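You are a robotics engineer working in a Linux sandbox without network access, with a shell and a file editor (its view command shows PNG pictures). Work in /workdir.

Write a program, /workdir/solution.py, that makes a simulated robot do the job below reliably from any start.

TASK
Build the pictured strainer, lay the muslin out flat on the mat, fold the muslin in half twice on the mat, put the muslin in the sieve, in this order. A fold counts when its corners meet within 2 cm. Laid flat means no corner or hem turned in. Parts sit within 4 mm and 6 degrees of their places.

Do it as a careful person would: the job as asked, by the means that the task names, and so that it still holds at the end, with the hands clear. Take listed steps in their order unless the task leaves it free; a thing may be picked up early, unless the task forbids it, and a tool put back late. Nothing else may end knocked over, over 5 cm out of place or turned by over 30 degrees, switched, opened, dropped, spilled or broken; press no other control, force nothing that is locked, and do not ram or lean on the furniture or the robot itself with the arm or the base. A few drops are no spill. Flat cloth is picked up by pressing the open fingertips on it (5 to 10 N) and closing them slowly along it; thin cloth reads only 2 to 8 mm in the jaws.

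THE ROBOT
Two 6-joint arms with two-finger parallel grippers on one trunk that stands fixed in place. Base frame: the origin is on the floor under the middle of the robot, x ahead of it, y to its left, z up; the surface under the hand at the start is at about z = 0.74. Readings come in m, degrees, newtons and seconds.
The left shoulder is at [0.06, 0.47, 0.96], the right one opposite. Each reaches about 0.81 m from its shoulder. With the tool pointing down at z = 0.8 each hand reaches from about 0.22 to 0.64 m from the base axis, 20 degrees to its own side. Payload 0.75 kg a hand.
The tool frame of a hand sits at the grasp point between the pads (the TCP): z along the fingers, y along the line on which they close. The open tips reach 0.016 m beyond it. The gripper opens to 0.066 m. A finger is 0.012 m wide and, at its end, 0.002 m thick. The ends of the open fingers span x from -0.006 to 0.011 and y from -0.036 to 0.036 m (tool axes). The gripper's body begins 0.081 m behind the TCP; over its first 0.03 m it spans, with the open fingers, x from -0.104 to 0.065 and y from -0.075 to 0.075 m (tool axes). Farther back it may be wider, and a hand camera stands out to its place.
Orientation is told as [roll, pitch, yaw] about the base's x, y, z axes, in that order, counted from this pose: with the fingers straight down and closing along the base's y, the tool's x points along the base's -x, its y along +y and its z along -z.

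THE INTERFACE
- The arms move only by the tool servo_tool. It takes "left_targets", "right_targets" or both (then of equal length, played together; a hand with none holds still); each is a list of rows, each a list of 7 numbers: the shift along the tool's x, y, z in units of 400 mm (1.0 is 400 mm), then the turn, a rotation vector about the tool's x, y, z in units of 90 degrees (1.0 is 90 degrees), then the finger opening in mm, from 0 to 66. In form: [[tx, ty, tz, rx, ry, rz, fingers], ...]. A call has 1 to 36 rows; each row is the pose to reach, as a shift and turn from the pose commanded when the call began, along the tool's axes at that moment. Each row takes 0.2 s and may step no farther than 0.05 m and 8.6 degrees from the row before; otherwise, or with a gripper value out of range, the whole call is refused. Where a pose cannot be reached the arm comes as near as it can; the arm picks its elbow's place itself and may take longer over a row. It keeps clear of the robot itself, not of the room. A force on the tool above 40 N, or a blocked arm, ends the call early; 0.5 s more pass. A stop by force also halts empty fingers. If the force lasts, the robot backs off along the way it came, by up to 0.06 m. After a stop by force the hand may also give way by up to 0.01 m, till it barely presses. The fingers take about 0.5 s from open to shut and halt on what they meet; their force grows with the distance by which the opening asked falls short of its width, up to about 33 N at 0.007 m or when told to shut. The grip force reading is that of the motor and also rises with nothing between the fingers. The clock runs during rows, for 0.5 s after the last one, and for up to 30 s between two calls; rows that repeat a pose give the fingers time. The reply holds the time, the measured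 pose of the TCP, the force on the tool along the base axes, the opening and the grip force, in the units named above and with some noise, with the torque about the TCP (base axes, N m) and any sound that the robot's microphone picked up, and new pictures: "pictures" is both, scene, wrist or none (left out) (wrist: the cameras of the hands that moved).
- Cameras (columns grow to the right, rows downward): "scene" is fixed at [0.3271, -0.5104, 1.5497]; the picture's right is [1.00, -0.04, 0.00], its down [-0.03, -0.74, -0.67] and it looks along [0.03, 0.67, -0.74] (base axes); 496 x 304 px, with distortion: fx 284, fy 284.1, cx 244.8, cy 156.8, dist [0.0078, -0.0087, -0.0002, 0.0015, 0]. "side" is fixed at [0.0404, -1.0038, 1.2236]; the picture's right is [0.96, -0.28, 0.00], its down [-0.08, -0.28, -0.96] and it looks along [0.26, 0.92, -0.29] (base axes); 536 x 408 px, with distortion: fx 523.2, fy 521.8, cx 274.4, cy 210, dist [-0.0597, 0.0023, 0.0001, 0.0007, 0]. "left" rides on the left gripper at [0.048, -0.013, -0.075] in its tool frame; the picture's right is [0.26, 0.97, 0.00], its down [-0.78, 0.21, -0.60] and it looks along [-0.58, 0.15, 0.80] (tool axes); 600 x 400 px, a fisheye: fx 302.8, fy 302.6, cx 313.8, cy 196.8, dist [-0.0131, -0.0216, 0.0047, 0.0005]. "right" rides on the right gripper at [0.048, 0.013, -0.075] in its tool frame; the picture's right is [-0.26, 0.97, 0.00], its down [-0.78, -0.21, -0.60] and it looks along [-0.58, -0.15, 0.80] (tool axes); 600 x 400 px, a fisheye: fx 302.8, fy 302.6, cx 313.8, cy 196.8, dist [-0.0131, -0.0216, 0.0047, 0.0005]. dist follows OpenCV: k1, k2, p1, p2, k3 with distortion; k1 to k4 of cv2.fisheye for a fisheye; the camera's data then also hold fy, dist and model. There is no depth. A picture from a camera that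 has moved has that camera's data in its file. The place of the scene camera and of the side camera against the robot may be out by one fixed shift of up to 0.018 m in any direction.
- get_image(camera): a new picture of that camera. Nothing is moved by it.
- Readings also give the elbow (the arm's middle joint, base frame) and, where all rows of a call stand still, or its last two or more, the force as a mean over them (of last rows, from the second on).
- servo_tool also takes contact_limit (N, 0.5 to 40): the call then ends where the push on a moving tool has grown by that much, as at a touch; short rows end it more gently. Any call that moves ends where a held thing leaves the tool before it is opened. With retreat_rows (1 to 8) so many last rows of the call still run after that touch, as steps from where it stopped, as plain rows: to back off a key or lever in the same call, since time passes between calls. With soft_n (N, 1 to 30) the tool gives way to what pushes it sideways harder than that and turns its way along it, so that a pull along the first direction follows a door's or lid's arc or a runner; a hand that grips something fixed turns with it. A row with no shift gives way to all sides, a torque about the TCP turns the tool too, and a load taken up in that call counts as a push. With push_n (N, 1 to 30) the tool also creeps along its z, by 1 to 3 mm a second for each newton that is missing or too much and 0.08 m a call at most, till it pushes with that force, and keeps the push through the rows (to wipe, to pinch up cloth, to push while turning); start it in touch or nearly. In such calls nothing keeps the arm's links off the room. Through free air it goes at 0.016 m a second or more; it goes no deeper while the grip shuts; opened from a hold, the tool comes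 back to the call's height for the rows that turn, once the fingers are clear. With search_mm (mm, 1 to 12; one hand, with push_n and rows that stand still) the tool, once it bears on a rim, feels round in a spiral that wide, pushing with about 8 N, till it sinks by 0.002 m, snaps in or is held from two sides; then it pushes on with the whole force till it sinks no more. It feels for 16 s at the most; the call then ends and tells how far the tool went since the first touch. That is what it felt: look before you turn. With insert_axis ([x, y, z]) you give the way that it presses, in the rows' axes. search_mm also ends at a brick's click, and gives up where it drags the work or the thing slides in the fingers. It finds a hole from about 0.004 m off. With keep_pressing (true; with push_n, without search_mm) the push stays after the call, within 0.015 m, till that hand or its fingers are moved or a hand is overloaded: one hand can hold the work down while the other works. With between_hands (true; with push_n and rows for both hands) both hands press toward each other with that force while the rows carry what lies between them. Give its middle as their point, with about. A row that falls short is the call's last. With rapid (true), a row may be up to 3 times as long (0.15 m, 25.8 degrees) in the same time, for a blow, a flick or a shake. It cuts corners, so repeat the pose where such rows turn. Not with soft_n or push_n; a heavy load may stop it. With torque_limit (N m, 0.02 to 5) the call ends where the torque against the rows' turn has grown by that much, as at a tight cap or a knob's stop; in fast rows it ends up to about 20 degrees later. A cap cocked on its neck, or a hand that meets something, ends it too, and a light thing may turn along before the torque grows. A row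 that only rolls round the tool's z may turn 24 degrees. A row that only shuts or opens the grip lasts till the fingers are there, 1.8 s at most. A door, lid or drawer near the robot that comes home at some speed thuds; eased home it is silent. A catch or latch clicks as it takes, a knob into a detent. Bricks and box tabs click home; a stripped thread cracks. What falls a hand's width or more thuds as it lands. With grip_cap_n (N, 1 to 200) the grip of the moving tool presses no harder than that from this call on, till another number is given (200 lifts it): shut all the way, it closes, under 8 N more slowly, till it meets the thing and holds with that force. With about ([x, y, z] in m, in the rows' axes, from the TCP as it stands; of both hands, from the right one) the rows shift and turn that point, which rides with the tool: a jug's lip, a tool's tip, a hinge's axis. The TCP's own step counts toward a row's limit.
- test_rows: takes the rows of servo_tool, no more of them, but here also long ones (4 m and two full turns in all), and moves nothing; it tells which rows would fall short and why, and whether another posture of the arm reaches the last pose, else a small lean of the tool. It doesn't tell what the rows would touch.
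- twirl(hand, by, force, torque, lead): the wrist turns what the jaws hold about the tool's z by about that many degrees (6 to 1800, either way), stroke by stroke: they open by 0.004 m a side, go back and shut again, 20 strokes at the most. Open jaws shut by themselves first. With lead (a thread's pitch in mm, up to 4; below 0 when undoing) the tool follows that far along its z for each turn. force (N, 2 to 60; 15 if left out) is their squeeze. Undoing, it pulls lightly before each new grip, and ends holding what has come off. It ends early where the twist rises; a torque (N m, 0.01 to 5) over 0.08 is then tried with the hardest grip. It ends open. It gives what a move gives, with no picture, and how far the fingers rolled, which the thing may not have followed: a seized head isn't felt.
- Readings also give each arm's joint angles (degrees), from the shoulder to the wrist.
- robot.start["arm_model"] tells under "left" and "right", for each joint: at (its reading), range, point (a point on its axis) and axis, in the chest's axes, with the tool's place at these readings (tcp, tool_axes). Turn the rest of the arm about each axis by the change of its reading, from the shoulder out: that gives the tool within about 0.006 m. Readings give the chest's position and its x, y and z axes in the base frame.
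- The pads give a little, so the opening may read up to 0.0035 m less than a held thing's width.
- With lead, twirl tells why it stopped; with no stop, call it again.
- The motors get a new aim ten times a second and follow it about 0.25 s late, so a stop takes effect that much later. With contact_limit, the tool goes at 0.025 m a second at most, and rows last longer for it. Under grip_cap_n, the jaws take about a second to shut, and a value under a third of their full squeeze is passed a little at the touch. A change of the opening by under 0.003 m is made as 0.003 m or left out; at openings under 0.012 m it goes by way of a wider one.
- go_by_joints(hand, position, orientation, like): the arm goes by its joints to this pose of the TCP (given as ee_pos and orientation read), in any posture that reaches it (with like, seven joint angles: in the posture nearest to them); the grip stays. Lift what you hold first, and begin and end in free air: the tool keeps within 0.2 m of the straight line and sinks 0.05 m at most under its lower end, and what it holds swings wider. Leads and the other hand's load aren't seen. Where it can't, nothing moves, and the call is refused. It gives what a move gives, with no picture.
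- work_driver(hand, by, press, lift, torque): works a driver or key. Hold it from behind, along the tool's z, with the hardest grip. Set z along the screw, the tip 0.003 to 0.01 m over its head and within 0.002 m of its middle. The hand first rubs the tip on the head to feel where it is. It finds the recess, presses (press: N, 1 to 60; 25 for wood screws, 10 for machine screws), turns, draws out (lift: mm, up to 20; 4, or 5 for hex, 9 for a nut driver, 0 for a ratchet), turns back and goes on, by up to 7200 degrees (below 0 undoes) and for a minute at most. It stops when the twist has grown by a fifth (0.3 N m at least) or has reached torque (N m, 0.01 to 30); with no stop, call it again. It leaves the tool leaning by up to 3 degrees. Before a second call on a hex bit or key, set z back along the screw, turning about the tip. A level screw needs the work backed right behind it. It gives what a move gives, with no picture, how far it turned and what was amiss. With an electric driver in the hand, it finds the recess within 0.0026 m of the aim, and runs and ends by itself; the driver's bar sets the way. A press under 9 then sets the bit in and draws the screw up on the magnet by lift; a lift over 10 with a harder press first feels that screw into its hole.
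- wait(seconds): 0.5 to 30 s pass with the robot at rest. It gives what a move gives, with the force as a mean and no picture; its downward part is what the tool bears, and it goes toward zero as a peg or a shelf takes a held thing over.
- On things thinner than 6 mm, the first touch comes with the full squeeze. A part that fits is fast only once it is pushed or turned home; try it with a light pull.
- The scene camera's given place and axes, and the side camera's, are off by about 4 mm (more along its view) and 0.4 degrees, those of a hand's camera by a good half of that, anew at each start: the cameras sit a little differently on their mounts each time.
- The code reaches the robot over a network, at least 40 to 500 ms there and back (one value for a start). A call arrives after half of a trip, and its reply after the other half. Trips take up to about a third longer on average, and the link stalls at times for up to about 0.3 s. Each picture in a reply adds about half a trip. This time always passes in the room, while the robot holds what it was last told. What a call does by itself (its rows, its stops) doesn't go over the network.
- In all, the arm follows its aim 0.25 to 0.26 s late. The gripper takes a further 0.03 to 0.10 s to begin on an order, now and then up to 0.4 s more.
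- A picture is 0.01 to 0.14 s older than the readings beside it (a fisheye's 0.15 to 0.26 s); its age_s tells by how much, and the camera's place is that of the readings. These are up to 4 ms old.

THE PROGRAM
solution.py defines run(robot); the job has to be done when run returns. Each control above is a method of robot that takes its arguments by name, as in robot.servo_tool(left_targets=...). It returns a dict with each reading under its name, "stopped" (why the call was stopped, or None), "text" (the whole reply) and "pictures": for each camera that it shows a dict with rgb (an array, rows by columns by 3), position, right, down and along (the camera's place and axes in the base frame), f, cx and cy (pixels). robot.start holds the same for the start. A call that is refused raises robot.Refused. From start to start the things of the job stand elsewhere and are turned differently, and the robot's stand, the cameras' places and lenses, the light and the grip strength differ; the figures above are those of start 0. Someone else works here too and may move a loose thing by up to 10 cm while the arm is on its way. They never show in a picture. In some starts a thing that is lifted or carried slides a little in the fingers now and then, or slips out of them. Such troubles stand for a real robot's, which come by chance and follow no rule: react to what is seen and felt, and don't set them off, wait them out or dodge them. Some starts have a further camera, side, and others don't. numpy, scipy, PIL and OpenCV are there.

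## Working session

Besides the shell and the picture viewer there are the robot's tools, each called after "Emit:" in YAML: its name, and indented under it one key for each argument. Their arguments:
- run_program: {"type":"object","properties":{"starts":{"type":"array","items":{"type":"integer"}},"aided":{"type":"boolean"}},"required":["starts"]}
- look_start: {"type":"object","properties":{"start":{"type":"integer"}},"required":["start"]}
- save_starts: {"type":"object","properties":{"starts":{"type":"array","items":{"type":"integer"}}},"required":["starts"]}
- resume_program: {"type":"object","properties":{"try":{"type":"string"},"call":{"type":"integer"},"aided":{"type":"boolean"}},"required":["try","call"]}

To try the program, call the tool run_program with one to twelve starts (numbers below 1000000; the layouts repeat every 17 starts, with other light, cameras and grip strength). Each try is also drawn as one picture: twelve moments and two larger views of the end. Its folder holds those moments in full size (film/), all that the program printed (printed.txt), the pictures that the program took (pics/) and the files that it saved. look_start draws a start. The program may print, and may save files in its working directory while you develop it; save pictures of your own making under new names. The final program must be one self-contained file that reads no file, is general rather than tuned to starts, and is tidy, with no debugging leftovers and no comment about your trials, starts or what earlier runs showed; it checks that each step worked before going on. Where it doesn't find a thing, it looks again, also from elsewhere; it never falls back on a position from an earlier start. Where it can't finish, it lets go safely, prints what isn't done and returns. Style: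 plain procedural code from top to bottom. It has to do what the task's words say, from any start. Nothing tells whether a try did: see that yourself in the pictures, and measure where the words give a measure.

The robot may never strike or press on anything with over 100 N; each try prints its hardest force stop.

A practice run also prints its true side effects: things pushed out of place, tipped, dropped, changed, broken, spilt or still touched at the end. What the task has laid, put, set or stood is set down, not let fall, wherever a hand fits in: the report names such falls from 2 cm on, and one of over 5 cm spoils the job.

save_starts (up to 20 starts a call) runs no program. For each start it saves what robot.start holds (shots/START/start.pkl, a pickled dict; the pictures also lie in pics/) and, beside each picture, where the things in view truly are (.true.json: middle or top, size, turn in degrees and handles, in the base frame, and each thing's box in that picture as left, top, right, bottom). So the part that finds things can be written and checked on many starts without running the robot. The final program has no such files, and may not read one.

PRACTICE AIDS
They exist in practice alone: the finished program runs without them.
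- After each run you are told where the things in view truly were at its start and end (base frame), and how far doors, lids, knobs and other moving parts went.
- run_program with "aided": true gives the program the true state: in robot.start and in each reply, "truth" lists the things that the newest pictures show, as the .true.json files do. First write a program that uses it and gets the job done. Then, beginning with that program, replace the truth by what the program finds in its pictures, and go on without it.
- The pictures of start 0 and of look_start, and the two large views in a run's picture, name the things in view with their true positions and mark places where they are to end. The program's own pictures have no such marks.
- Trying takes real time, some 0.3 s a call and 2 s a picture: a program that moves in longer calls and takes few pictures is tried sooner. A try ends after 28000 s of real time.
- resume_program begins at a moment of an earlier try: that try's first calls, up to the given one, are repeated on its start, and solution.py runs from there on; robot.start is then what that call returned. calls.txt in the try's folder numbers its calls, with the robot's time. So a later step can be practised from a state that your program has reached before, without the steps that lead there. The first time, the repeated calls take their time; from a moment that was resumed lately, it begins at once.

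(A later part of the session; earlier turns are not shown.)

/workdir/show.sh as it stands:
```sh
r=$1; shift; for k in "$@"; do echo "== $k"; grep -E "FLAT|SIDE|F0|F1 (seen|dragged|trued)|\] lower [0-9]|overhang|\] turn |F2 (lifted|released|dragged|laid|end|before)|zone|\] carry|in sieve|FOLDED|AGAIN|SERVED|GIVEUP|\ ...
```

```bash
cd /workdir && bash show.sh 042 69 70 71 72 73 74
```

```text
== 69
148 FLAT
148 SIDE 1
148 F0 upper z [7. 1.] lower z [1. 1.] hems 0.236 0.231 open 0.97
171 lifted [0.0018, 0.0014]
194 F1 seen 4 11 10 lz 1 d 15 | -27 -10 2 lz 1 d 29 
194 AGAIN
221 lifted [0.0032, 0.0011]
259 lifted [0.0018, 0.0018]
302 lifted [0.0022, 0.0014]
346 lifted [0.0022, 0.0014]
386 lifted [0.0022, 0.0018]
449 lifted [0.0014, 0.0]
458 lifted [0.0011]
507 FLAT
507 SIDE 1
507 F0 upper z [1. 9.] lower z [1. 1.] hems 0.231 0.24 open 0.98
531 lifted [0.0014, 0.0018]
553 F1 seen -24 -16 2 lz 10 d 30 | -40 4 13 lz 11 d 40 
559 lower 0.2405 
571 F1 dragged 12 -20 1 lz 6 d 24 | -2 -8 19 lz 10 d 12 
574 overhang left [21. -8.]
574 overhang right [ 1.4 -7.2]
585 F1 dragged -4 -15 4 lz 5 d 15 | 16 -8 17 lz 10 d 19 
589 overhang left [1.4 1.6]
589 overhang right [12.8 -9.4]
602 F1 dragged -4 -15 4 lz 5 d 15 | 3 -9 19 lz 11 d 13 
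606 overhang left [1.8 1.6]
606 overhang right [ 3. -12.8]
606 F1 trued -4 -15 4 lz 5 d 15 | 3 -9 19 lz 11 d 13 
616 F1 dragged -5 -15 4 lz 4 d 16 | 5 -6 14 lz 5 d 12 
622 F1 seen -5 -15 4 lz 4 d 16 | 5 -6 14 lz 5 d 12 
622 turn (-0.008, 0.027, 0.027, 0.0027) 0.6 -0.86 [0.6 0.8 0. ]
622 F2 before L2 1 1 4 | U2 -15 -5 4 | U1-238 -4 14 | L1-244 -9 5 | spread 245 planar 245
640 lifted [0.0014]
642 F2 lifted L2 2 -0 4 | U2 -15 -5 4 | U1-171 -4 68 | L1-239 -8 5 | spread 240 planar 240
642 zone 319 307
655 turn (-0.008, 0.033, 0.033, 0.0027) 0.6 -0.86 [0.6 0.8 0. ]
655 F2 before L2 2 -0 4 | U2 -15 -4 3 | U1-238 -2 17 | L1-241 -8 7 | spread 241 planar 241
672 lifted [0.0014]
675 F2 lifted L2 2 1 4 | U2 -15 -5 4 | U1-159 -14 76 | L1-175 -13 72 | spread 188 planar 175
675 zone 320 0
686 F2 released L2 2 1 2 | U2 -15 -5 2 | U1 -7 -1 4 | L1 -21 -8 12 | spread 24 planar 22
697 F2 dragged L2 2 1 2 | U2 -15 -5 2 | U1 -6 -1 4 | L1 -11 -5 11 | spread 16 planar 16
701 overhang left [ 1.5 -1.2]
712 F2 dragged L2 2 1 2 | U2 -15 -5 2 | U1 0 -2 2 | L1 -3 -5 6 | spread 16 planar 16
716 overhang left [ 5. -1.2]
726 F2 dragged L2 2 1 2 | U2 -14 -5 2 | U1 2 -3 1 | L1 5 -9 5 | spread 19 planar 19
731 overhang left [ 7.3 -4.4]
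731 FOLDED
741 carry (-0.008, 0.038, 0.038, 0.0042) 0.0 [-5. -1. 6.] [ 0. -0. 38.]
759 lifted [0.0025]
761 F2 lifted L2 -2 -5 8 | U2 -49 -35 69 | U1 -40 -44 69 | L1 -38 -47 75 | spread 90 planar 60
761 zone 320 274
773 overhang left [ 7.8 -8.8]
778 carry (-0.008, 0.046, 0.046, 0.0042) 0.0 [-4. -1. 8.] [ 0. -0. 38.]
796 lifted [0.0022]
799 F2 lifted L2 -5 -11 9 | U2 -52 -39 69 | U1 -43 -49 71 | L1 -43 -48 83 | spread 98 planar 65
799 zone 320 298
816 overhang left [13.6 3.2]
826 F2 dragged L2 -5 -10 1 | U2 -3 2 2 | U1 11 21 1 | L1 4 19 4 | spread 24 planar 24
830 overhang left [10.6 9.1]
835 AGAIN
837 GIVEUP LATE
== 70
301 FLAT
301 SIDE 1
301 F0 upper z [ 4. 11.] lower z [1. 1.] hems 0.243 0.238 open 1.0
323 lifted [0.0086, 0.0023]
344 F1 seen -25 13 7 lz 19 d 31 | -24 -9 14 lz 11 d 26 
350 lower 0.2361 
361 F1 dragged 1 8 11 lz 6 d 9 | 11 -10 13 lz 9 d 16 
365 overhang left [7.3 9. ]
365 overhang right [12.2 -7.8]
376 F1 dragged -0 1 12 lz 10 d 2 | 1 -9 13 lz 9 d 10 
379 overhang left [3.3 2.1]
379 overhang right [1.5 1.6]
379 F1 trued -0 1 12 lz 10 d 2 | 1 -9 13 lz 9 d 10 
389 F1 dragged -0 1 9 lz 6 d 3 | 1 -11 13 lz 8 d 12 
394 F1 seen -0 1 9 lz 6 d 3 | 1 -11 13 lz 8 d 12 
394 turn (-0.008, 0.027, 0.027, 0.0027) 0.6 -0.86 [0.6 0.8 0. ]
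394 F2 before L2 -3 -1 6 | U2 1 -0 9 | U1-231 -1 13 | L1-241 -2 8 | spread 243 planar 243
411 lifted [0.0021]
414 F2 lifted L2 -2 -1 6 | U2 1 -1 10 | U1-159 -9 66 | L1-176 -2 67 | spread 186 planar 176
414 zone 322 0
426 F2 released L2 -2 -1 4 | U2 1 -1 8 | U1 -10 -5 4 | L1 -17 -6 14 | spread 21 planar 18
437 F2 dragged L2 -2 -1 3 | U2 1 -0 3 | U1 -2 -4 4 | L1 -8 -6 12 | spread 14 planar 11
441 overhang left [1.7 1.9]
451 F2 dragged L2 -3 0 2 | U2 5 -1 2 | U1 3 -4 3 | L1 2 -7 10 | spread 11 planar 8
455 overhang left [3.5 1.4]
466 F2 dragged L2 -3 0 2 | U2 7 -1 2 | U1 8 -4 2 | L1 10 -10 7 | spread 15 planar 14
470 overhang left [9.9 0.1]
470 FOLDED
480 carry (-0.008, 0.038, 0.038, 0.0042) 0.0 [-5. -1. 7.] [ 0. -0. 38.]
498 lifted [0.0026]
501 F2 lifted L2 -50 -46 73 | U2 4 -6 70 | U1 6 -7 71 | L1 14 -15 83 | spread 22 planar 20
501 zone 321 0
517 F2 laid L2 243 108 12 | U2 9 -5 20 | U1 10 -1 13 | L1 19 2 22 | spread 21 planar 19
531 in sieve 0.61 0.0 125.9177 254.8961 9763
531 F2 end L2 245 114 1 | U2 10 1 3 | U1 13 5 2 | L1 18 3 4 | spread 19 planar 18
531 SERVED
== 71
296 FLAT
296 SIDE 1
296 F0 upper z [5. 9.] lower z [3. 6.] hems 0.241 0.242 open 0.99
321 lifted [0.002, 0.002]
344 F1 seen -24 -1 10 lz 1 d 26 | -17 -2 12 lz 6 d 18 
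349 lower 0.2432 
361 F1 dragged 16 -4 4 lz 1 d 17 | 10 -4 14 lz 1 d 17 
365 overhang left [14. -2.]
365 overhang right [ 9.9 -0.5]
376 F1 dragged 2 -1 5 lz 1 d 4 | 6 -10 14 lz 1 d 17 
379 overhang left [2.3 0.5]
379 overhang right [ 4.9 -6. ]
379 F1 trued 2 -1 5 lz 1 d 4 | 6 -10 14 lz 1 d 17 
390 F1 dragged 1 -1 5 lz 1 d 4 | 5 -9 11 lz 1 d 14 
395 F1 seen 1 -1 5 lz 1 d 4 | 5 -9 11 lz 1 d 14 
395 turn (-0.008, 0.027, 0.027, 0.0027) 0.6 -0.79 [0.6 0.8 0. ]
395 F2 before L2 -0 -6 1 | U2 -1 1 5 | U1-236 2 11 | L1-245 -3 1 | spread 245 planar 245
414 lifted [0.0017]
417 F2 lifted L2 3 -7 1 | U2 -5 4 6 | U1-162 -9 70 | L1-183 -3 70 | spread 195 planar 183
417 zone 320 0
431 F2 released L2 3 -7 1 | U2 -4 4 7 | U1 -21 0 3 | L1 -26 -2 13 | spread 29 planar 26
443 F2 dragged L2 3 -7 1 | U2 -4 4 7 | U1 -17 -0 3 | L1 -19 -0 11 | spread 21 planar 19
447 overhang left [ 3.7 -1.2]
459 F2 dragged L2 3 -7 1 | U2 2 3 6 | U1 -8 -2 4 | L1 -9 -4 11 | spread 14 planar 13
463 overhang left [ 5.8 -1.8]
463 FOLDED
474 carry (-0.008, 0.038, 0.038, 0.0042) 0.0 [-5. -1. 7.] [ 0. -0. 41.]
494 lifted [0.0028]
497 F2 lifted L2 -3 -16 1 | U2 -46 -39 82 | U1 -48 -38 87 | L1 -50 -38 94 | spread 112 planar 63
497 zone 320 261
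510 overhang left [-0. -7.4]
522 F2 dragged L2 -1 -15 1 | U2 1 -2 5 | U1 3 5 8 | L1 4 3 16 | spread 16 planar 6
526 overhang left [ 5.3 -8. ]
532 carry (-0.008, 0.046, 0.046, 0.0042) 0.0 [-4. -0. 6.] [ 0. -0. 41.]
552 lifted [0.0031]
554 F2 lifted L2 -57 -69 74 | U2 2 -3 78 | U1 -1 1 91 | L1 -5 1 97 | spread 24 planar 9
554 zone 317 0
573 F2 laid L2 265 113 1 | U2 8 -1 6 | U1 2 6 17 | L1 -2 -4 27 | spread 26 planar 11
588 in sieve 0.61 0.0 124.5737 254.9691 10380
588 F2 end L2 266 114 1 | U2 8 1 4 | U1 3 9 7 | L1 -0 5 16 | spread 16 planar 9
588 SERVED
== 72
199 FLAT
199 SIDE 1
199 F0 upper z [6. 1.] lower z [1. 1.] hems 0.237 0.232 open 0.98
219 lifted [0.008, 0.0019]
242 F1 seen -31 16 7 lz 18 d 37 | -19 -13 3 lz 1 d 23 
248 lower 0.24 
262 F1 dragged 1 9 7 lz 2 d 11 | 11 -16 1 lz 3 d 19 
265 overhang left [ 8.6 10.7]
265 overhang right [ 14.8 -15.6]
276 F1 dragged -4 2 9 lz 7 d 5 | 2 -9 2 lz 1 d 9 
280 overhang left [4. 1.8]
280 overhang right [ 3.3 -7.7]
280 F1 trued -4 2 9 lz 7 d 5 | 2 -9 2 lz 1 d 9 
290 F1 dragged -5 3 8 lz 7 d 6 | 2 -7 2 lz 1 d 8 
295 F1 seen -5 3 8 lz 7 d 6 | 2 -7 2 lz 1 d 8 
295 turn (-0.008, 0.027, 0.027, 0.0027) 0.6 -0.86 [0.6 0.8 0. ]
295 F2 before L2 -5 -1 7 | U2 3 -5 8 | U1-235 -7 2 | L1-242 -9 1 | spread 245 planar 245
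313 lifted [0.0006]
325 turn (-0.008, 0.033, 0.033, 0.0027) 0.6 -0.88 [0.6 0.8 0. ]
325 F2 before L2 -2 -1 7 | U2 4 -5 8 | U1-235 -6 4 | L1-238 -8 1 | spread 242 planar 241
342 lifted [0.0022]
345 F2 lifted L2 -1 -2 7 | U2 3 -4 8 | U1-169 -3 76 | L1-190 -17 57 | spread 200 planar 194
345 zone 322 0
361 F2 released L2 -1 -2 6 | U2 3 -4 9 | U1 -17 -3 9 | L1 -22 -7 17 | spread 27 planar 26
372 F2 dragged L2 -1 -2 6 | U2 3 -4 9 | U1 -17 -3 9 | L1 -18 -8 16 | spread 23 planar 21
376 overhang left [ 3.3 -2.1]
387 F2 dragged L2 -1 -2 6 | U2 3 -4 9 | U1 -17 -3 8 | L1 -17 -6 16 | spread 21 planar 20
391 overhang left [ 4.1 -3. ]
402 F2 dragged L2 -1 -2 6 | U2 3 -4 9 | U1 -18 -3 8 | L1 -14 -7 15 | spread 21 planar 21
406 overhang left [ 3.7 -2.9]
417 F2 dragged L2 -1 -2 6 | U2 3 -4 9 | U1 -18 -3 9 | L1 -15 -7 15 | spread 21 planar 21
421 overhang left [ 4.1 -3. ]
432 F2 dragged L2 -1 -2 6 | U2 3 -4 9 | U1 -18 -3 9 | L1 -14 -6 14 | spread 21 planar 21
436 overhang left [ 4. -3.]
448 F2 dragged L2 -1 -2 6 | U2 3 -4 9 | U1 -22 -3 10 | L1 -9 -8 15 | spread 25 planar 25
452 overhang left [ 3.8 -3. ]
463 F2 dragged L2 -1 -2 6 | U2 3 -4 9 | U1 -20 -3 10 | L1 -6 -10 11 | spread 23 planar 23
463 AGAIN
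484 lifted [0.0]
499 lifted [0.0029]
515 GIVEUP LATE
== 73
289 FLAT
289 SIDE 1
289 F0 upper z [1. 8.] lower z [5. 0.] hems 0.23 0.238 open 1.0
309 lifted [0.0017, 0.0]
330 lifted [0.0085]
357 F1 seen -45 -24 2 lz 1 d 52 | -41 10 9 lz 10 d 42 
364 lower 0.2408 
377 F1 dragged -3 -26 2 lz 1 d 26 | 4 2 15 lz 9 d 7 
380 overhang left [ 7.4 -19.4]
380 overhang right [5. 3.7]
392 F1 dragged -12 -11 2 lz 1 d 16 | 9 -7 11 lz 9 d 11 
396 overhang left [-1.6 0.2]
396 overhang right [ 5.4 -3.6]
396 F1 trued -12 -11 2 lz 1 d 16 | 9 -7 11 lz 9 d 11 
407 F1 dragged -14 -9 2 lz 1 d 17 | 10 -7 9 lz 9 d 12 
413 F1 seen -14 -9 2 lz 1 d 17 | 10 -7 9 lz 9 d 12 
413 turn (-0.008, 0.027, 0.027, 0.0027) 0.6 -0.88 [0.7 0.7 0. ]
413 F2 before L2 -8 -1 1 | U2 -8 -15 2 | U1-233 -1 9 | L1-240 -11 9 | spread 240 planar 240
431 lifted [0.002]
433 F2 lifted L2 -7 -1 1 | U2 -10 -16 3 | U1-169 -3 69 | L1-176 -13 69 | spread 189 planar 176
433 zone 321 0
447 F2 released L2 -7 -1 1 | U2 -10 -16 2 | U1 -14 2 3 | L1 -18 -10 6 | spread 21 planar 21
458 F2 dragged L2 -7 -1 1 | U2 -10 -16 2 | U1 -7 2 3 | L1 -9 -11 8 | spread 19 planar 19
463 overhang left [-0.9 -7.1]
474 F2 dragged L2 -7 -1 1 | U2 -5 -15 2 | U1 1 1 3 | L1 1 -13 8 | spread 17 planar 17
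479 overhang left [ 4. -24.5]
491 F2 dragged L2 -7 -1 1 | U2 -4 -16 2 | U1 7 -0 5 | L1 7 -14 10 | spread 20 planar 19
495 overhang left [ 3.4 -3.5]
507 F2 dragged L2 -7 -1 1 | U2 -4 -16 3 | U1 7 -0 8 | L1 13 -17 7 | spread 22 planar 21
512 overhang left [ 6.6 -18.3]
512 FOLDED
522 carry (-0.008, 0.038, 0.038, 0.0042) 0.0 [-5. 0. -4.] [ 0. -0. -42.]
542 lifted [0.0031]
544 F2 lifted L2 -14 -7 1 | U2 -40 -44 69 | U1 -43 -39 93 | L1 -34 -51 84 | spread 109 planar 61
544 zone 319 266
557 overhang left [ 1. -28.4]
569 F2 dragged L2 -14 -7 1 | U2 -6 -21 2 | U1 10 3 3 | L1 16 -15 4 | spread 29 planar 29
573 overhang left [ 6.2 -24.4]
585 F2 dragged L2 -14 -7 1 | U2 -7 -19 2 | U1 12 6 1 | L1 14 3 1 | spread 31 planar 31
589 overhang left [ 5.8 -8.1]
595 carry (-0.008, 0.046, 0.046, 0.0042) 0.0 [-4. -0. 1.] [ 0. -0. -42.]
614 lifted [0.0027]
617 F2 lifted L2 -17 -12 1 | U2 -31 -45 61 | U1 -39 -39 74 | L1 -36 -42 75 | spread 92 planar 55
617 zone 324 224
630 overhang left [18.5 3.1]
642 F2 dragged L2 -17 -11 1 | U2 -5 -20 3 | U1 20 22 1 | L1 22 19 2 | spread 49 planar 49
646 overhang left [12.9 3.5]
651 AGAIN
653 GIVEUP LATE
== 74
343 FLAT
343 SIDE 1
343 F0 upper z [1. 6.] lower z [12. 1.] hems 0.23 0.228 open 0.96
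362 lifted [0.0017, 0.0078]
383 F1 seen -6 13 21 lz 23 d 14 | -47 3 7 lz 2 d 47 
389 lower 0.2427 
401 F1 dragged 1 2 10 lz 0 d 10 | 13 -6 8 lz 2 d 16 
405 overhang left [24.4 -9.9]
405 overhang right [ 8.8 -3.7]
417 F1 dragged -14 13 4 lz 1 d 19 | 8 -14 8 lz 2 d 17 
421 overhang left [20.2 -6.8]
421 overhang right [ 3.1 -11.4]
433 F1 dragged -33 16 1 lz 1 d 36 | 7 -19 8 lz 2 d 21 
436 overhang left [19.8 -6.6]
436 overhang right [ 1.6 -5.1]
448 F1 dragged -54 18 1 lz 1 d 57 | 7 -22 8 lz 2 d 24 
452 overhang left [19.1 -5.8]
452 overhang right [ 1.4 -5.1]
464 F1 dragged -70 15 4 lz 1 d 72 | 8 -28 8 lz 2 d 29 
467 overhang left [20.1 -5.9]
467 overhang right [ 1.9 -4.8]
479 F1 dragged -61 15 12 lz 1 d 64 | 5 -28 8 lz 2 d 29 
482 overhang left [ 5.5 -12.4]
482 overhang right [ 1.2 -4.1]
494 F1 dragged -63 20 9 lz 1 d 66 | 9 -37 8 lz 2 d 38 
494 AGAIN
519 lifted [0.0032, 0.0025]
543 GIVEUP LATE
```

```bash
cd /workdir && cat k1.py; python3 k1.py carry; python3 k1.py turn; ls t*.py; grep -l -i "closed" t*.py src_0*/70_fold.py
```

```text
"""corner scoops and end scoops: geometry against which layers came up"""
import re,glob,sys,numpy as np
num=lambda s:[float(x) for x in re.findall(r'-?\d+\.?\d*(?:e-?\d+)?',s)]
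def f2(l):
    out=[]
    for p in l.split('|')[:4]:
        p=re.sub(r'.*[LU][12]','',p);out.append([float(p[:4]),float(p[4:8]),float(p[8:11])])
    return np.array(out)
kind=sys.argv[1]
for d in sorted(glob.glob('runs/04*')):
    try:L=open(d+'/log.txt').read().split('\n')
    except: continue
    last=None;on=False
    for i,l in enumerate(L):
        t=l.split('] ',1)[-1]
        if t.startswith(kind+' ('): on=True;pr=sh=None;pre=last
        if t.startswith('F2 before'): pre=f2(t)
        if t.startswith('pressed') and on: pr=t
        if t.startswith('shut') and on: sh=t
        if t.startswith('F2 '):
            last=f2(t)
            if t.startswith('F2 lifted') and on and pr:
                on=False;p=num(pr);s=num(sh);z=last[:,2]+np.r_[0,0,0,0]
                yaw=np.radians(p[-1]);lean=np.array(p[-3:-1]);tilt=lean@[np.cos(yaw),np.sin(yaw)];pitch=lean@[-np.sin(yaw),np.cos(yaw)]
                up=''.join('#' if v>40 else '.' for v in z)
                print(d[5:8],d[-2:],up,'tab %2.0f low %.1f'%(p[1]*1e3,p[3]*1e3),'tilt %3.0f pitch %3.0f yaw %4.0f'%(tilt,pitch,p[-1]),'pz %4.1f sz %4.1f op %.1f'%(p[6],s[3],s[0]*1e3),'L2z %2.0f'%pre[0,2],' '.join('(%3.0f%4.0f%3.0f)'%tuple(v) for v in (pre[1:] if kind=='carry' else pre[2:]-pre[3]*[1,1,0])), '' if kind=='carry' else 'lifted d (%3.0f%4.0f)'%tuple((last[2]-last[3])[:2]))
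040 34 #### tab 36 low 5.0 tilt  -6 pitch  -0 yaw    8 pz  2.1 sz  1.5 op 2.9 L2z  1 ( -4   8  9) (  1   6  9) (-15   8  9) 
040 36 #### tab 36 low 5.0 tilt  -7 pitch   0 yaw    3 pz -4.0 sz -4.5 op 3.3 L2z  1 (  2  11 12) (  5   2 16) (-18  14  8) 
040 39 #### tab 36 low 5.0 tilt  -7 pitch  -0 yaw   -1 pz  2.4 sz  1.5 op 2.3 L2z 10 (-11  14  3) (-16  -1 11) (-41  10 14) 
040 40 ..## tab 36 low 5.0 tilt  -7 pitch -15 yaw  -86 pz  2.8 sz  2.3 op 2.4 L2z  1 ( -0   7  1) (  2   5 12) ( -5  13  5) 
040 42 #### tab 36 low 5.0 tilt  -7 pitch  -5 yaw  -83 pz  1.3 sz  0.7 op 3.1 L2z  5 ( -2  10  2) ( -8   5  3) (-23   6  9) 
040 43 #### tab 36 low 5.0 tilt  -6 pitch  15 yaw   -9 pz  1.4 sz  0.8 op 3.5 L2z  2 ( -3   7  6) (  6  -2  3) (-16  -1  7) 
040 50 .### tab 36 low 5.0 tilt  -6 pitch  -0 yaw    5 pz  1.4 sz  1.2 op 2.2 L2z  1 ( -0   6  5) ( -2   9  6) (-22  10 17) 
040 50 #### tab 50 low 6.0 tilt  -2 pitch   0 yaw   -0 pz -0.3 sz  0.7 op 3.2 L2z  1 ( -3  -1 13) ( -3   5 23) (-31  10 22) 
041 52 .### tab 38 low 4.6 tilt  -2 pitch  15 yaw    2 pz -0.2 sz  0.2 op 2.7 L2z  1 (  7  -5  4) (  7   3 10) ( 11  -6  8) 
041 52 .### tab 46 low 4.6 tilt  -2 pitch  15 yaw    0 pz -0.6 sz -0.2 op 2.7 L2z  2 (  4 -10  8) (  3   5 18) ( 10  -4 15) 
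041 52 .### tab 50 low 4.6 tilt  -1 pitch  15 yaw    2 pz -1.3 sz  0.1 op 2.7 L2z  1 (  7  -7  3) (  6   9 13) ( 12   1  9) 
041 53 ..## tab 38 low 4.6 tilt  -6 pitch  -9 yaw  -84 pz  0.7 sz  1.2 op 1.8 L2z  1 (-20  14  1) (  6   6  2) (-16  19  1) 
041 53 #### tab 46 low 4.6 tilt  -5 pitch -15 yaw  -88 pz  0.5 sz  1.2 op 2.8 L2z  2 ( -4  22  3) (  9  10  1) (-12  29  3) 
041 55 #### tab 38 low 4.6 tilt  -6 pitch -20 yaw  -81 pz -0.7 sz -0.5 op 2.9 L2z  0 ( -0  10  3) ( -2   3  4) ( -1  17 15) 
041 57 .### tab 38 low 4.6 tilt  -6 pitch  10 yaw    2 pz -1.3 sz  0.9 op 3.2 L2z  1 (  5  -8  8) ( -6   4  3) ( -9   4  5) 
041 59 #### tab 38 low 4.6 tilt  -5 pitch   5 yaw    8 pz  0.6 sz  0.5 op 3.6 L2z  1 ( -1   1  4) (  5  -4  1) (  5 -10  4) 
041 60 #### tab 38 low 4.6 tilt  -6 pitch -30 yaw  -96 pz  1.9 sz  1.5 op 3.3 L2z  3 ( -3  10  4) (  6   2  1) (-13  20  6) 
041 61 .### tab 38 low 4.6 tilt  -5 pitch  15 yaw    6 pz  0.7 sz  0.5 op 2.9 L2z  1 ( -2   2  1) (  4 -10  5) (-13  -3  6) 
041 61 #### tab 46 low 4.6 tilt  -5 pitch -10 yaw   11 pz  1.5 sz  0.9 op 3.0 L2z  1 ( -7  -3  2) (  4   5 16) (-17  11  2) 
041 62 ..## tab 38 low 4.6 tilt  -6 pitch  -0 yaw   -2 pz  1.2 sz  1.7 op 2.5 L2z  1 ( -3  -0  4) ( 13  -1  1) (-17  18  1) 
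042 63 .### tab 38 low 4.2 tilt  -5 pitch   0 yaw    1 pz  3.0 sz  2.5 op 1.9 L2z  1 ( 15  -0  1) (  3   1  9) ( 10 -15  5) 
042 63 #### tab 46 low 4.2 tilt  -4 pitch   0 yaw    1 pz  2.8 sz  2.8 op 2.9 L2z  1 ( 15  -0  1) (  0  -6 12) (  1 -21  8) 
042 64 .### tab 38 low 4.2 tilt  -5 pitch  -0 yaw   -1 pz  1.1 sz  1.0 op 2.6 L2z  1 (  5  -2  0) (  2   6  5) ( 11 -17  4) 
042 64 .### tab 46 low 4.2 tilt  -4 pitch  -0 yaw   11 pz  1.2 sz  1.1 op 2.3 L2z  1 ( -8  -2  2) ( -2  20  2) ( -1   6  2) 
042 65 ..## tab 38 low 4.2 tilt  -5 pitch  -0 yaw   -1 pz  1.5 sz  1.6 op 2.4 L2z  3 ( 12  -3  3) ( 19  -6  7) ( 21 -16 18) 
042 66 #### tab 38 low 4.2 tilt  -5 pitch  -0 yaw   -1 pz  1.1 sz  0.8 op 3.9 L2z  2 (  8   1  1) (-15  -4  2) (-13  -0 13) 
042 67 #### tab 38 low 4.2 tilt  -5 pitch   0 yaw    5 pz  0.8 sz  0.6 op 4.1 L2z  3 ( -3 -26  4) (-40  -8  3) ( 12 -12 10) 
042 69 .### tab 38 low 4.2 tilt  -5 pitch  -0 yaw    6 pz  1.1 sz  1.1 op 2.5 L2z  2 (-14  -5  2) (  2  -3  1) (  5  -9  5) 
042 69 .### tab 46 low 4.2 tilt  -4 pitch  -0 yaw    8 pz  0.8 sz  0.9 op 2.2 L2z  1 (-16  -4  2) (  4   0  1) ( -3  -5  7) 
042 70 #### tab 38 low 4.2 tilt  -5 pitch  -0 yaw    7 pz  1.1 sz  1.5 op 2.6 L2z  2 (  7  -1  2) (  8  -4  2) ( 10 -10  7) 
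042 71 .### tab 38 low 4.2 tilt  -5 pitch  -0 yaw    7 pz  1.0 sz  1.2 op 3.4 L2z  1 (  2   3  6) ( -8  -2  4) ( -9  -4 11) 
042 71 #### tab 46 low 4.2 tilt  -4 pitch   0 yaw    6 pz  1.2 sz  1.1 op 3.1 L2z  1 (  1  -2  5) (  3   5  8) (  4   3 16) 
042 73 .### tab 38 low 4.2 tilt  -5 pitch  -0 yaw   -4 pz  1.6 sz  1.5 op 3.1 L2z  1 ( -4 -16  3) (  7  -0  8) ( 13 -17  7) 
042 73 .### tab 46 low 4.2 tilt  -4 pitch   0 yaw    1 pz  1.7 sz  1.9 op 2.7 L2z  1 ( -7 -19  2) ( 12   6  1) ( 14   3  1) 
041 52 ..## tab 27 low 2.8 tilt   4 pitch   0 yaw  -46 pz -0.4 sz  0.0 op 8.1 L2z  2 ( 15  11  1) (  0   0  6) lifted d ( -4   8)
041 53 ..## tab 27 low 2.8 tilt   4 pitch -11 yaw  -38 pz  0.2 sz  3.9 op 3.0 L2z  1 ( 11   1  8) (  0   0  9) lifted d (  1   2)
041 53 ..#. tab 33 low 2.8 tilt   4 pitch -10 yaw  -38 pz  0.2 sz  0.8 op 1.8 L2z  1 (  2   9  6) (  0   0  1) lifted d ( 68   3)
041 53 ..## tab 36 low 2.8 tilt   4 pitch -10 yaw  -38 pz  0.1 sz  0.4 op 2.3 L2z  1 ( -2  -1  4) (  0   0  3) lifted d (  8   5)
041 55 ..#. tab 27 low 2.8 tilt   5 pitch  -5 yaw  -43 pz -0.4 sz -0.4 op 1.5 L2z  1 (  2   1 10) (  0   0  4) lifted d ( 82 -11)
041 55 ..## tab 33 low 2.8 tilt   3 pitch  -5 yaw  -43 pz -0.4 sz -0.3 op 2.0 L2z  1 (  2  -4 12) (  0   0  4) lifted d ( 11 -14)
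041 55 ..## tab 36 low 2.8 tilt   3 pitch  -5 yaw  -43 pz -0.4 sz -0.9 op 2.2 L2z  1 (  5   2 15) (  0   0  7) lifted d ( 39  -1)
041 56 ..## tab 27 low 2.8 tilt   5 pitch -25 yaw  -37 pz  1.2 sz  1.1 op 2.5 L2z  1 (  3   8  9) (  0   0  1) lifted d ( 50  24)
041 56 ..## tab 33 low 2.8 tilt   3 pitch -20 yaw  -36 pz  1.3 sz  1.0 op 3.4 L2z  1 ( -1  13 13) (  0   0  1) lifted d ( 39  23)
041 56 ..## tab 36 low 2.8 tilt   3 pitch -20 yaw  -36 pz  1.2 sz  0.9 op 2.7 L2z  1 (  8  16 17) (  0   0  1) lifted d ( 44  11)
041 57 ..## tab 27 low 2.8 tilt   4 pitch  -0 yaw  -42 pz  1.0 sz  7.1 op 1.8 L2z  1 (  2   8  6) (  0   0  3) lifted d (  3  10)
041 59 ..## tab 27 low 2.8 tilt   5 pitch   0 yaw  -40 pz  1.2 sz  1.2 op 2.0 L2z  1 (  8   3 11) (  0   0  7) lifted d ( 12  10)
041 60 ..## tab 27 low 2.8 tilt   4 pitch  -6 yaw  -47 pz  1.1 sz  2.3 op 5.6 L2z  7 ( -1 -14 16) (  0   0  5) lifted d ( 18 -21)
041 61 ..## tab 27 low 2.8 tilt   4 pitch  -5 yaw  -39 pz  1.0 sz  0.7 op 1.6 L2z  1 (  4   1  7) (  0   0  7) lifted d (  2   4)
041 62 ..## tab 27 low 2.8 tilt   4 pitch   0 yaw  -48 pz  0.9 sz  0.5 op 3.2 L2z  1 (  2   6  7) (  0   0  6) lifted d ( 13  -2)
042 63 ..## tab 27 low 2.7 tilt   4 pitch  -0 yaw  -41 pz -0.2 sz  2.5 op 1.9 L2z  1 (  7  16  2) (  0   0  1) lifted d (  8  21)
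042 64 ..#. tab 27 low 2.7 tilt   5 pitch  -5 yaw  -44 pz  1.0 sz  1.0 op 5.0 L2z  1 (  5  20  5) (  0   0  7) lifted d ( 48  19)
042 64 ..## tab 33 low 2.7 tilt   3 pitch  -5 yaw  -44 pz  0.8 sz  0.5 op 2.6 L2z  1 (  0  21  8) (  0   0  7) lifted d ( 21  28)
042 65 ..## tab 27 low 2.7 tilt   5 pitch  -5 yaw  -41 pz -0.4 sz -0.5 op 2.1 L2z  6 ( 12   5  4) (  0   0  1) lifted d ( 22   2)
042 66 ..## tab 27 low 2.7 tilt   4 pitch  -0 yaw  -45 pz -0.2 sz  0.3 op 1.6 L2z  2 ( 14   6 12) (  0   0  1) lifted d ( 18  13)
042 67 ..## tab 27 low 2.7 tilt   4 pitch  -5 yaw  -40 pz  0.4 sz  0.1 op 1.4 L2z  8 ( 27   4  7) (  0   0  4) lifted d ( 32   7)
042 68 ..#. tab 27 low 2.7 tilt   5 pitch  -5 yaw  -43 pz -0.4 sz  1.3 op 1.4 L2z  1 (  9   7  1) (  0   0  1) lifted d ( 53   3)
042 68 ..#. tab 33 low 2.7 tilt   3 pitch  -5 yaw  -43 pz -0.1 sz  0.3 op 2.2 L2z  1 (  5  14  1) (  0   0  1) lifted d ( 37   1)
042 68 ..#. tab 36 low 2.7 tilt   3 pitch  -5 yaw  -43 pz -0.2 sz  0.2 op 1.9 L2z  1 ( -6  10  1) (  0   0  1) lifted d ( 29  -1)
042 69 ..#. tab 27 low 2.7 tilt   4 pitch  -5 yaw  -39 pz -0.3 sz -0.3 op 1.4 L2z  4 (  6   5 14) (  0   0  5) lifted d ( 68   4)
042 69 ..## tab 33 low 2.7 tilt   4 pitch  -5 yaw  -39 pz -0.5 sz -0.3 op 1.4 L2z  4 (  3   6 17) (  0   0  7) lifted d ( 16  -1)
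042 70 ..## tab 27 low 2.7 tilt   4 pitch  -6 yaw  -38 pz  0.3 sz  0.4 op 2.1 L2z  6 ( 10   1 13) (  0   0  8) lifted d ( 17  -7)
042 71 ..## tab 27 low 2.7 tilt   4 pitch -11 yaw  -37 pz -1.6 sz  2.5 op 2.2 L2z  1 (  9   5 11) (  0   0  1) lifted d ( 21  -6)
042 72 ..## tab 33 low 2.7 tilt   4 pitch   0 yaw  -38 pz  0.7 sz  0.2 op 2.2 L2z  7 (  3   2  4) (  0   0  1) lifted d ( 21  14)
042 73 ..## tab 27 low 2.7 tilt   4 pitch  -0 yaw  -44 pz  0.3 sz  6.2 op 2.0 L2z  1 (  7  10  9) (  0   0  9) lifted d (  7  10)
t1.py
t10.py
t11.py
t12.py
t13.py
t14.py
t15.py
t16.py
t17.py
t18.py
t19.py
t2.py
t20.py
t21.py
t22.py
t23.py
t3.py
t4.py
t5.py
t6.py
t7.py
t8.py
t9.py
t9lib.py
t11.py
t14.py
t15.py
t16.py
t20.py
t7.py
src_030/70_fold.py
src_038/70_fold.py
src_040/70_fold.py
src_041/70_fold.py
src_042/70_fold.py
```

```bash
cd /workdir && cat src/20_arm.py
```

```text
# ---------------------------------------------------------------- arms

JOINTS = [0, 1, 3, 4, 5, 6]
OPEN = 66.0
STIFFNESS = np.degrees([4.2, 4.2, 3.8, 2.2, 2.2, 2.2])


def chain(arm, q):
    """The tool's pose at the joint angles q, and its Jacobian."""
    T, points, axes = np.eye(4), [], []
    for axis, point, turn in zip(arm["axes"], arm["points"], q - arm["at"]):
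        points.append(apply(T, point))
        axes.append(T[:3, :3] @ axis)
        R = rot(axis * turn)
        T = T @ pose(R, point - R @ point)
    T = T @ arm["tool"]
    return T, np.c_[np.cross(axes, T[:3, 3] - np.array(points)), axes].T


def solve_joints(arm, T, q):
    """Joint angles near q that put the tool at T, or None."""
    for _ in range(40):
        now, J = chain(arm, q)
        miss = np.r_[T[:3, 3] - now[:3, 3], rotvec(T[:3, :3] @ now[:3, :3].T)]
        if np.abs(miss).max() < 2e-6:
            return q
        step = np.linalg.solve(J.T @ J + 1e-7 * np.eye(6), J.T @ miss)
        q = q + step * min(1.0, 0.3 / np.abs(step).max())
        q[2] = max(q[2], np.radians(13.0))
    return None


def fresh_joints(arm, T):
    """Joint angles for T with the elbow up and the wrist bent down, or None."""
    side = SIDES[arm["hand"]]
    way = bearing(apply(T, [0, 0, -0.2]) - arm["points"][1])
    roll = wrap(np.arctan2(-T[0, 1], T[1, 1]) - way)
    return solve_joints(arm, T, np.array([-side * way, 0.3, 1.3, 0.0, 1.3, side * roll]))


def reachable(arm, T):
    q = fresh_joints(arm, T)
    return (q is not None and q[2] > np.radians(30.0) and q[4] > np.radians(15.0)
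            and bool(np.all((q > arm["range"][:, 0] + 0.1) & (q < arm["range"][:, 1] - 0.1))))


def within_reach(arm, T):
    """T, drawn toward the shoulder if the arm is too short for it."""
    span = apply(T, [0, 0, -0.2]) - arm["points"][1]
    return shifted(T, -unit(span) * max(np.linalg.norm(span) - 0.598, 0.0))


def new_arm(start, hand):
    model, chest = start["arm_model"][hand], np.array(start["chest position"])
    axes = rot(rotvec(np.array(model["tool_axes"]).T @ DOWN)) @ DOWN
    return {"hand": hand, "at": np.radians(model["at"])[JOINTS], "range": np.radians(model["range"])[JOINTS],
            "axes": unit(np.array(model["axis"])[JOINTS]), "points": np.array(model["point"])[JOINTS] + chest,
            "tool": pose(axes, np.array(model["tcp"]) + chest),
            "trim": np.zeros((2, 6)), "load": 0.0, "grip": OPEN, "lost_aim": True}


def take_readings(w, reply):
    w["reply"] = reply
    for hand in HANDS:
        arm = w[hand]
        roll, pitch, yaw = np.radians(reply[hand + "_orientation"])
        arm["read"] = pose(tool_axes(yaw, pitch, roll), reply[hand + "_ee_pos"])
        coarse = np.radians(reply[hand + "_joint angles"])[JOINTS]
        fine = solve_joints(arm, arm["read"], coarse)
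        arm["q"] = fine if fine is not None and np.abs(fine - coarse).max() < 0.02 else coarse
        arm["opening"] = reply[hand + "_opening"]
        arm["force"] = np.array(reply.get(hand + "_mean force", reply[hand + "_wrist_force"]))


def arm_errors(w, hand, state=None):
    """What the filter holds of an arm: its joints' errors, its camera mount's error, and its height error."""
    own = (w["state"] if state is None else state)[13 * HANDS.index(hand):]
    return own[:6], own[6:12], own[12]


def tool(w, hand, q=None, state=None):
    """Where the tool truly is at these joint readings."""
    joints, _, height = arm_errors(w, hand, state)
    return raised(chain(w[hand], (w[hand]["q"] if q is None else q) + joints)[0], height)


def readings_for(w, hand, T, near):
    """The joint readings at which the tool truly is at T."""
    joints, _, height = arm_errors(w, hand)
    q = solve_joints(w[hand], within_reach(w[hand], raised(T, -height)), near + joints)
    if q is None:
        raise GiveUp("the %s arm cannot reach %s" % (hand, np.round(T[:3, 3], 2)))
    return q - joints


def reset_aim(w, hand):
    """Stay in place by an absolute command, after which the arm's aim is known again."""
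    arm = w[hand]
    q = arm["q"] - softness(arm, arm["q"])[0]
    aim = chain(arm, q)[0]
    R = aim[:3, :3] @ DOWN
    angles = np.degrees([np.arctan2(R[2, 1], R[2, 2]), -np.arcsin(R[2, 0]), np.arctan2(R[1, 0], R[0, 0])])
    try:
        take_readings(w, w["robot"].go_by_joints(hand=hand, position=aim[:3, 3].tolist(), orientation=angles.tolist(),
                                                 like=np.insert(np.degrees(q), 2, 0.0).tolist()))
    except w["robot"].Refused:
        return
    arm["aim"], arm["lost_aim"] = aim, False


def regain_aims(w, hands):
    for hand in hands:
        if w[hand]["lost_aim"]:
            reset_aim(w, hand)


def play(w, aims, grips, **options):
    """Send each hand's list of aims and openings; tell whether they all ran."""
    count = len(next(iter(aims.values())))
    for first in range(0, count, 36):
        rows = {}
        for hand in aims:
            steps = [to6(inv(w[hand]["aim"]) @ T) for T in aims[hand][first:first + 36]]
            rows[hand + "_targets"] = [[*map(float, v[:3] / 0.4), *map(float, v[3:] / (np.pi / 2)), float(g)]
                                       for v, g in zip(steps, grips[hand][first:])]
        shown = options.get("pictures", "none") if first + 36 >= count else "none"
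        reply = w["robot"].servo_tool(**rows, **{**options, "pictures": shown})
        take_readings(w, reply)
        for hand in aims:
            arm = w[hand]
            arm["aim"], arm["grip"] = aims[hand][:first + 36][-1], grips[hand][:first + 36][-1]
            if reply["stopped"] or "push_n" in options or hand + " hand out of reach" in reply["text"]:
                arm["aim"], arm["lost_aim"] = arm["read"], True
            if reply["stopped"]:
                arm["grip"] = grips[hand][0]
        if reply["stopped"]:
            return False
    return True


def split_turn(arm, T):
    """A tool's lean as a rotation vector, and its yaw counted from the way that the arm reaches out."""
    lean = lean_of(-T[:3, 2])
    R, way = rot(-lean) @ T[:3, :3], bearing(apply(T, [0, 0, -0.2]) - arm["points"][1])
    return np.r_[lean[:2], way + wrap(np.arctan2(-R[0, 1], R[1, 1]) - way)]


def turn_between(arm, A, B):
    return np.linalg.norm(split_turn(arm, B) - split_turn(arm, A))


def swung(arm, A, B, share):
    """A pose on the way from A to B, turning the way round that the wrist allows."""
    turn = split_turn(arm, A) * (1 - share) + split_turn(arm, B) * share
    return pose(rot([turn[0], turn[1], 0.0]) @ tool_axes(turn[2]), A[:3, 3] + (B[:3, 3] - A[:3, 3]) * share)


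def lay_path(w, starts, goals, step):
    """Cut the straight lines through each hand's goals into rows, the same number for all hands."""
    paths = {hand: [starts[hand]] for hand in goals}
    for leg in range(len(next(iter(goals.values())))):
        ends = {hand: (paths[hand][-1], goals[hand][leg]) for hand in goals}
        count = max(max(np.linalg.norm(B[:3, 3] - A[:3, 3]) / step, turn_between(w[hand], A, B) / min(0.125, step * 6))
                    for hand, (A, B) in ends.items())
        count = max(int(np.ceil(count)), 1)
        for hand, (A, B) in ends.items():
            paths[hand] += [swung(w[hand], A, B, k / count) for k in range(1, count + 1)]
    for path in paths.values():
        path.insert(-1, between(path[-2], path[-1], 0.7))
    return paths


def softness(arm, q):
    """How far each joint sags under gravity, and how far it trails its aim because of friction."""
    shoulder, elbow, wrist = -chain(arm, q)[1][2, [1, 2, 4]]
    torque = 19.1 * shoulder - 7.6 * elbow - 7.2 * wrist + arm["load"] * shoulder
    sag = np.array([0.0, 0.1 + 0.19 * torque, 0.25, 0.0, 0.05, 0.0])
    drag = np.array([0.12, 0.48 + 0.096 * abs(torque), 0.46, 0.08, 0.26, 0.11])
    return np.radians(sag), np.radians(drag)


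def lead_friction(w, hand, path, force):
    """Aims that make the joints follow the path in spite of their friction, and the ways they turn last."""
    arm = w[hand]
    q, slack, way, angles, ways = arm["q"], arm["q"], np.zeros(6), [], []
    for T in path:
        q = readings_for(w, hand, T, q)
        moving = np.abs(q - slack) > 0.001
        way = np.where(moving, np.sign(q - slack), way)
        slack = np.where(moving, q - way * 0.001, slack)
        angles.append(q)
        ways.append(way)
    ways[0] = ways[1]
    aims = []
    for q, turning in zip(angles + [angles[-1]] * 2, ways + [way, 0 * way]):
        sag, drag = softness(arm, q)
        trim = arm["trim"].mean(0) + turning * (arm["trim"][1] - arm["trim"][0]) / 2
        push = force @ chain(arm, q)[1][:3] / STIFFNESS
        aims.append(chain(arm, q - sag + turning * drag + trim + push)[0])
    return aims, angles[-1], way


def pressing_aim(arm, q, force):
    """The aim that makes the tool, when it rests on something at the joint readings q, bear down with this force."""
    sag, drag = softness(arm, q)
    torques = -force * chain(arm, q)[1][2]
    return chain(arm, q - sag + torques / STIFFNESS + 0.5 * drag * (np.arange(6) == 1))[0]


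def within_row_limits(w, aims):
    """Put in extra rows wherever a step is too long for one."""
    out = {hand: [w[hand]["aim"]] for hand in aims}
    for row in range(len(next(iter(aims.values())))):
        sizes = [to6(inv(out[hand][-1]) @ aims[hand][row]) for hand in aims]
        count = 1 + int(max(max(np.linalg.norm(v[:3]) / 0.048, np.linalg.norm(v[3:]) / 0.145) for v in sizes))
        for hand in aims:
            last = out[hand][-1]
            out[hand] += [between(last, aims[hand][row], k / count) for k in range(1, count + 1)]
    return {hand: rows[1:] for hand, rows in out.items()}


def move_hands(w, goals, step=0.035, grip=None, learn=False, forces=None, **options):
    """Move the tools along straight lines through their goals; tell whether the move ran to its end.

    `grip` is one opening, or each hand's openings in the last rows; `forces` is what each hand exerts on the way."""
    paths = lay_path(w, {hand: tool(w, hand) for hand in goals}, goals, step)
    plans = {hand: lead_friction(w, hand, paths[hand], forces[hand] if forces else np.zeros(3)) for hand in goals}
    aims = within_row_limits(w, {hand: plans[hand][0] for hand in goals})
    lasts = grip if isinstance(grip, dict) else {hand: [w[hand]["grip"] if grip is None else grip] for hand in goals}
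    grips = {hand: ([lasts[hand][0]] * len(aims[hand]) + lasts[hand])[-len(aims[hand]):] for hand in goals}
    done = play(w, aims, grips, **options)
    for hand, (_, wanted, way) in plans.items():
        arm = w[hand]
        if done and learn and not arm["lost_aim"]:
            limit = 0.6 * softness(arm, wanted)[1] + 0.001
            arm["trim"] = np.clip(arm["trim"] + 0.5 * (wanted - arm["q"]) * np.array([way < 0, way > 0]), -limit, limit)
    return done


def move(w, hand, *goals, **options):
    return move_hands(w, {hand: list(goals)}, **options)


def miss_of(w, hand, goal, point=(0, 0, 0)):
    """How far a point that rides with the tool is from its goal."""
    return apply(tool(w, hand), point) - apply(goal, point)


def settle(w, hand, goal, tolerance=0.001, point=(0, 0, 0), tries=4, **options):
    """Creep to the goal in free air until the readings agree with it."""
    for _ in range(tries):
        miss = miss_of(w, hand, goal, point)
        if np.linalg.norm(miss * [1, 1, 0.5]) < tolerance:
            return True
        move(w, hand, goal, step=0.008, learn=True, **options)
    return False


def set_grips(w, hands, opening, **options):
    """Change the opening while the arms stand still."""
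    return play(w, {hand: [w[hand]["aim"]] * 2 for hand in hands}, dict.fromkeys(hands, [opening] * 2), **options)
```

```bash
cd /workdir && for f in t7 t9 t10 t11 t12 t13 t14 t15 t16 t17 t18 t19 t20 t21 t22; do echo "--- $f $(date -r $f.py +%d.%H:%M) $(wc -l < $f.py)"; grep -E "^def |\"\"\"|closed" $f.py | cut -c1-170 | head -8; done; ls runs | sed 's/_start.*//' | uniq -c | tr '\n' ' '
```

```text
--- t7 26.17:14 116
def ridge(w, poses, opening, shut=1.2, force=7.0):
def mid_routes(w, hand, spot, way):
def mid_fold(w, corners, both, opening):
def film(w):
def see(w):
def second_fold(w, corners, closed_way, lift=.05, along=.58, hand="left"):
    k = max(range(4), key=lambda k: (corners[k] + corners[k - 3]) @ closed_way)
def scoop(w, poses, ways, opening, force=7., shut=1.2):
--- t9 26.18:12 6
def run(robot):
--- t10 26.19:29 14
def run(robot):
def fit_part(w, job):
--- t11 26.20:33 90
def use(k):
def layers(w, p, way):
    """(lower, upper) true corner indices nearest the point, and how far the lower juts out"""
def fold_first(w, cloth):
def layer_left(w, hand, edge, way):
def before(w, edge, way, tag):
def trial(w, cloth, place, var, n, iron):
    c = corners_of(cloth); cs = w["closed_side"]; al = np.cross(UP, cs); al *= np.sign(al[0])
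--- t12 26.20:32 2
def run(robot):
--- t13 26.22:08 23
def hz(w):
def run(robot):
--- t14 26.22:42 44
def rel(w, tag, origin=None):
def strip_places(w):
def middle_routes(w, hand, spot, middle, way, swing, end):
def centre_route(w, hand, grasp, cs, swing, side, middle, droop):
def fold_centre(w, cloth, half=.026, inset=.012, droop=.785):
    corners = corners_of(cloth); cs = w["closed_side"]
    w["closed_corner"] = trail
def run(robot):
--- t15 26.22:59 54
def rel(w, tag, origin=None):
def tipped(w, hand, R, point, way, angle):
def arc_route(w, hand, held, way, start, goal):
def shot(w, other, p, tag):
def scoop_shut(w, grasps):
def fold_slide(w, cloth, hand, first=.014, last=.072):
    other = [h for h in HANDS if h != hand][0]; c = corners_of(cloth); cs = w["closed_side"]
def close_ups(w, hand, corner, inward):
--- t16 26.23:10 24
def own_shot(w, hand, tag):
def sweep(w, hand, g, push, steps, tag):
def end_points(w, cloth, hand, last):
    c = corners_of(cloth); cs = w["closed_side"]
def run(robot):
--- t17 26.23:19 39
def strip_places(w):
def middle_routes(w, hand, spot, middle, way, swing, end):
def ledge_pose(R, pin, way, opening):
def ledge_scoop(w, hand, start, way, inner=.027, push=8., stepwise=False):
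def run(robot):
--- t18 26.23:30 30
def blade_pose(R, way, roll, opening, point):
def blade_scoop(w, hand, start, way, roll=.7, opening=36., stepwise=False):
def run(robot):
--- t19 26.23:40 27
def own_shot(w, hand, tag, p=None):
def nudge(w, hand, start, way, path, opening=50., tilt=.12):
def run(robot):
--- t20 26.23:49 33
def both_shot(w, tag, p):
def gather(w, hand, g, push, lift):
def centre_lay(w, hand, R, spot, trail, end, lean=.6):
def run(robot):
    cloth = search_cloth(w); corners = corners_of(cloth); cs = w["closed_side"]
--- t21 27.00:11 71
def pairs_state(w, tag):
def cloth_state(w, tag=""):
def turn_over(w, turns, layers):
def search_cloth(w):
def loosely(cloth, n):
def into_sieve(w, cloth):
def probe(w, cloth):
def flatten(w, limit):
--- t22 27.01:38 76
def begin_fold(w, n, way, extra):
def pairs_state(w, tag):
def cloth_state(w, tag=""):
def corner_map(w, view, end, pts):
def search_cloth(w):
def loosely(cloth, n):
def into_sieve(w, cloth):
def flatten(w, limit):
      1 002       2 003       2 004       1 005       1 007       6 008       8 009      12 010       1 011       1 012       1 013       1 014      12 015       1 016       1 017       1 018       1 019       1 020       1 021       1 022      12 023       1 024       1 025      12 026      10 027      12 028      12 029       8 030       1 031       1 032       1 033       1 034       1 035       1 036       1 037       1 038      12 039      12 040      12 041      12 042 
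```

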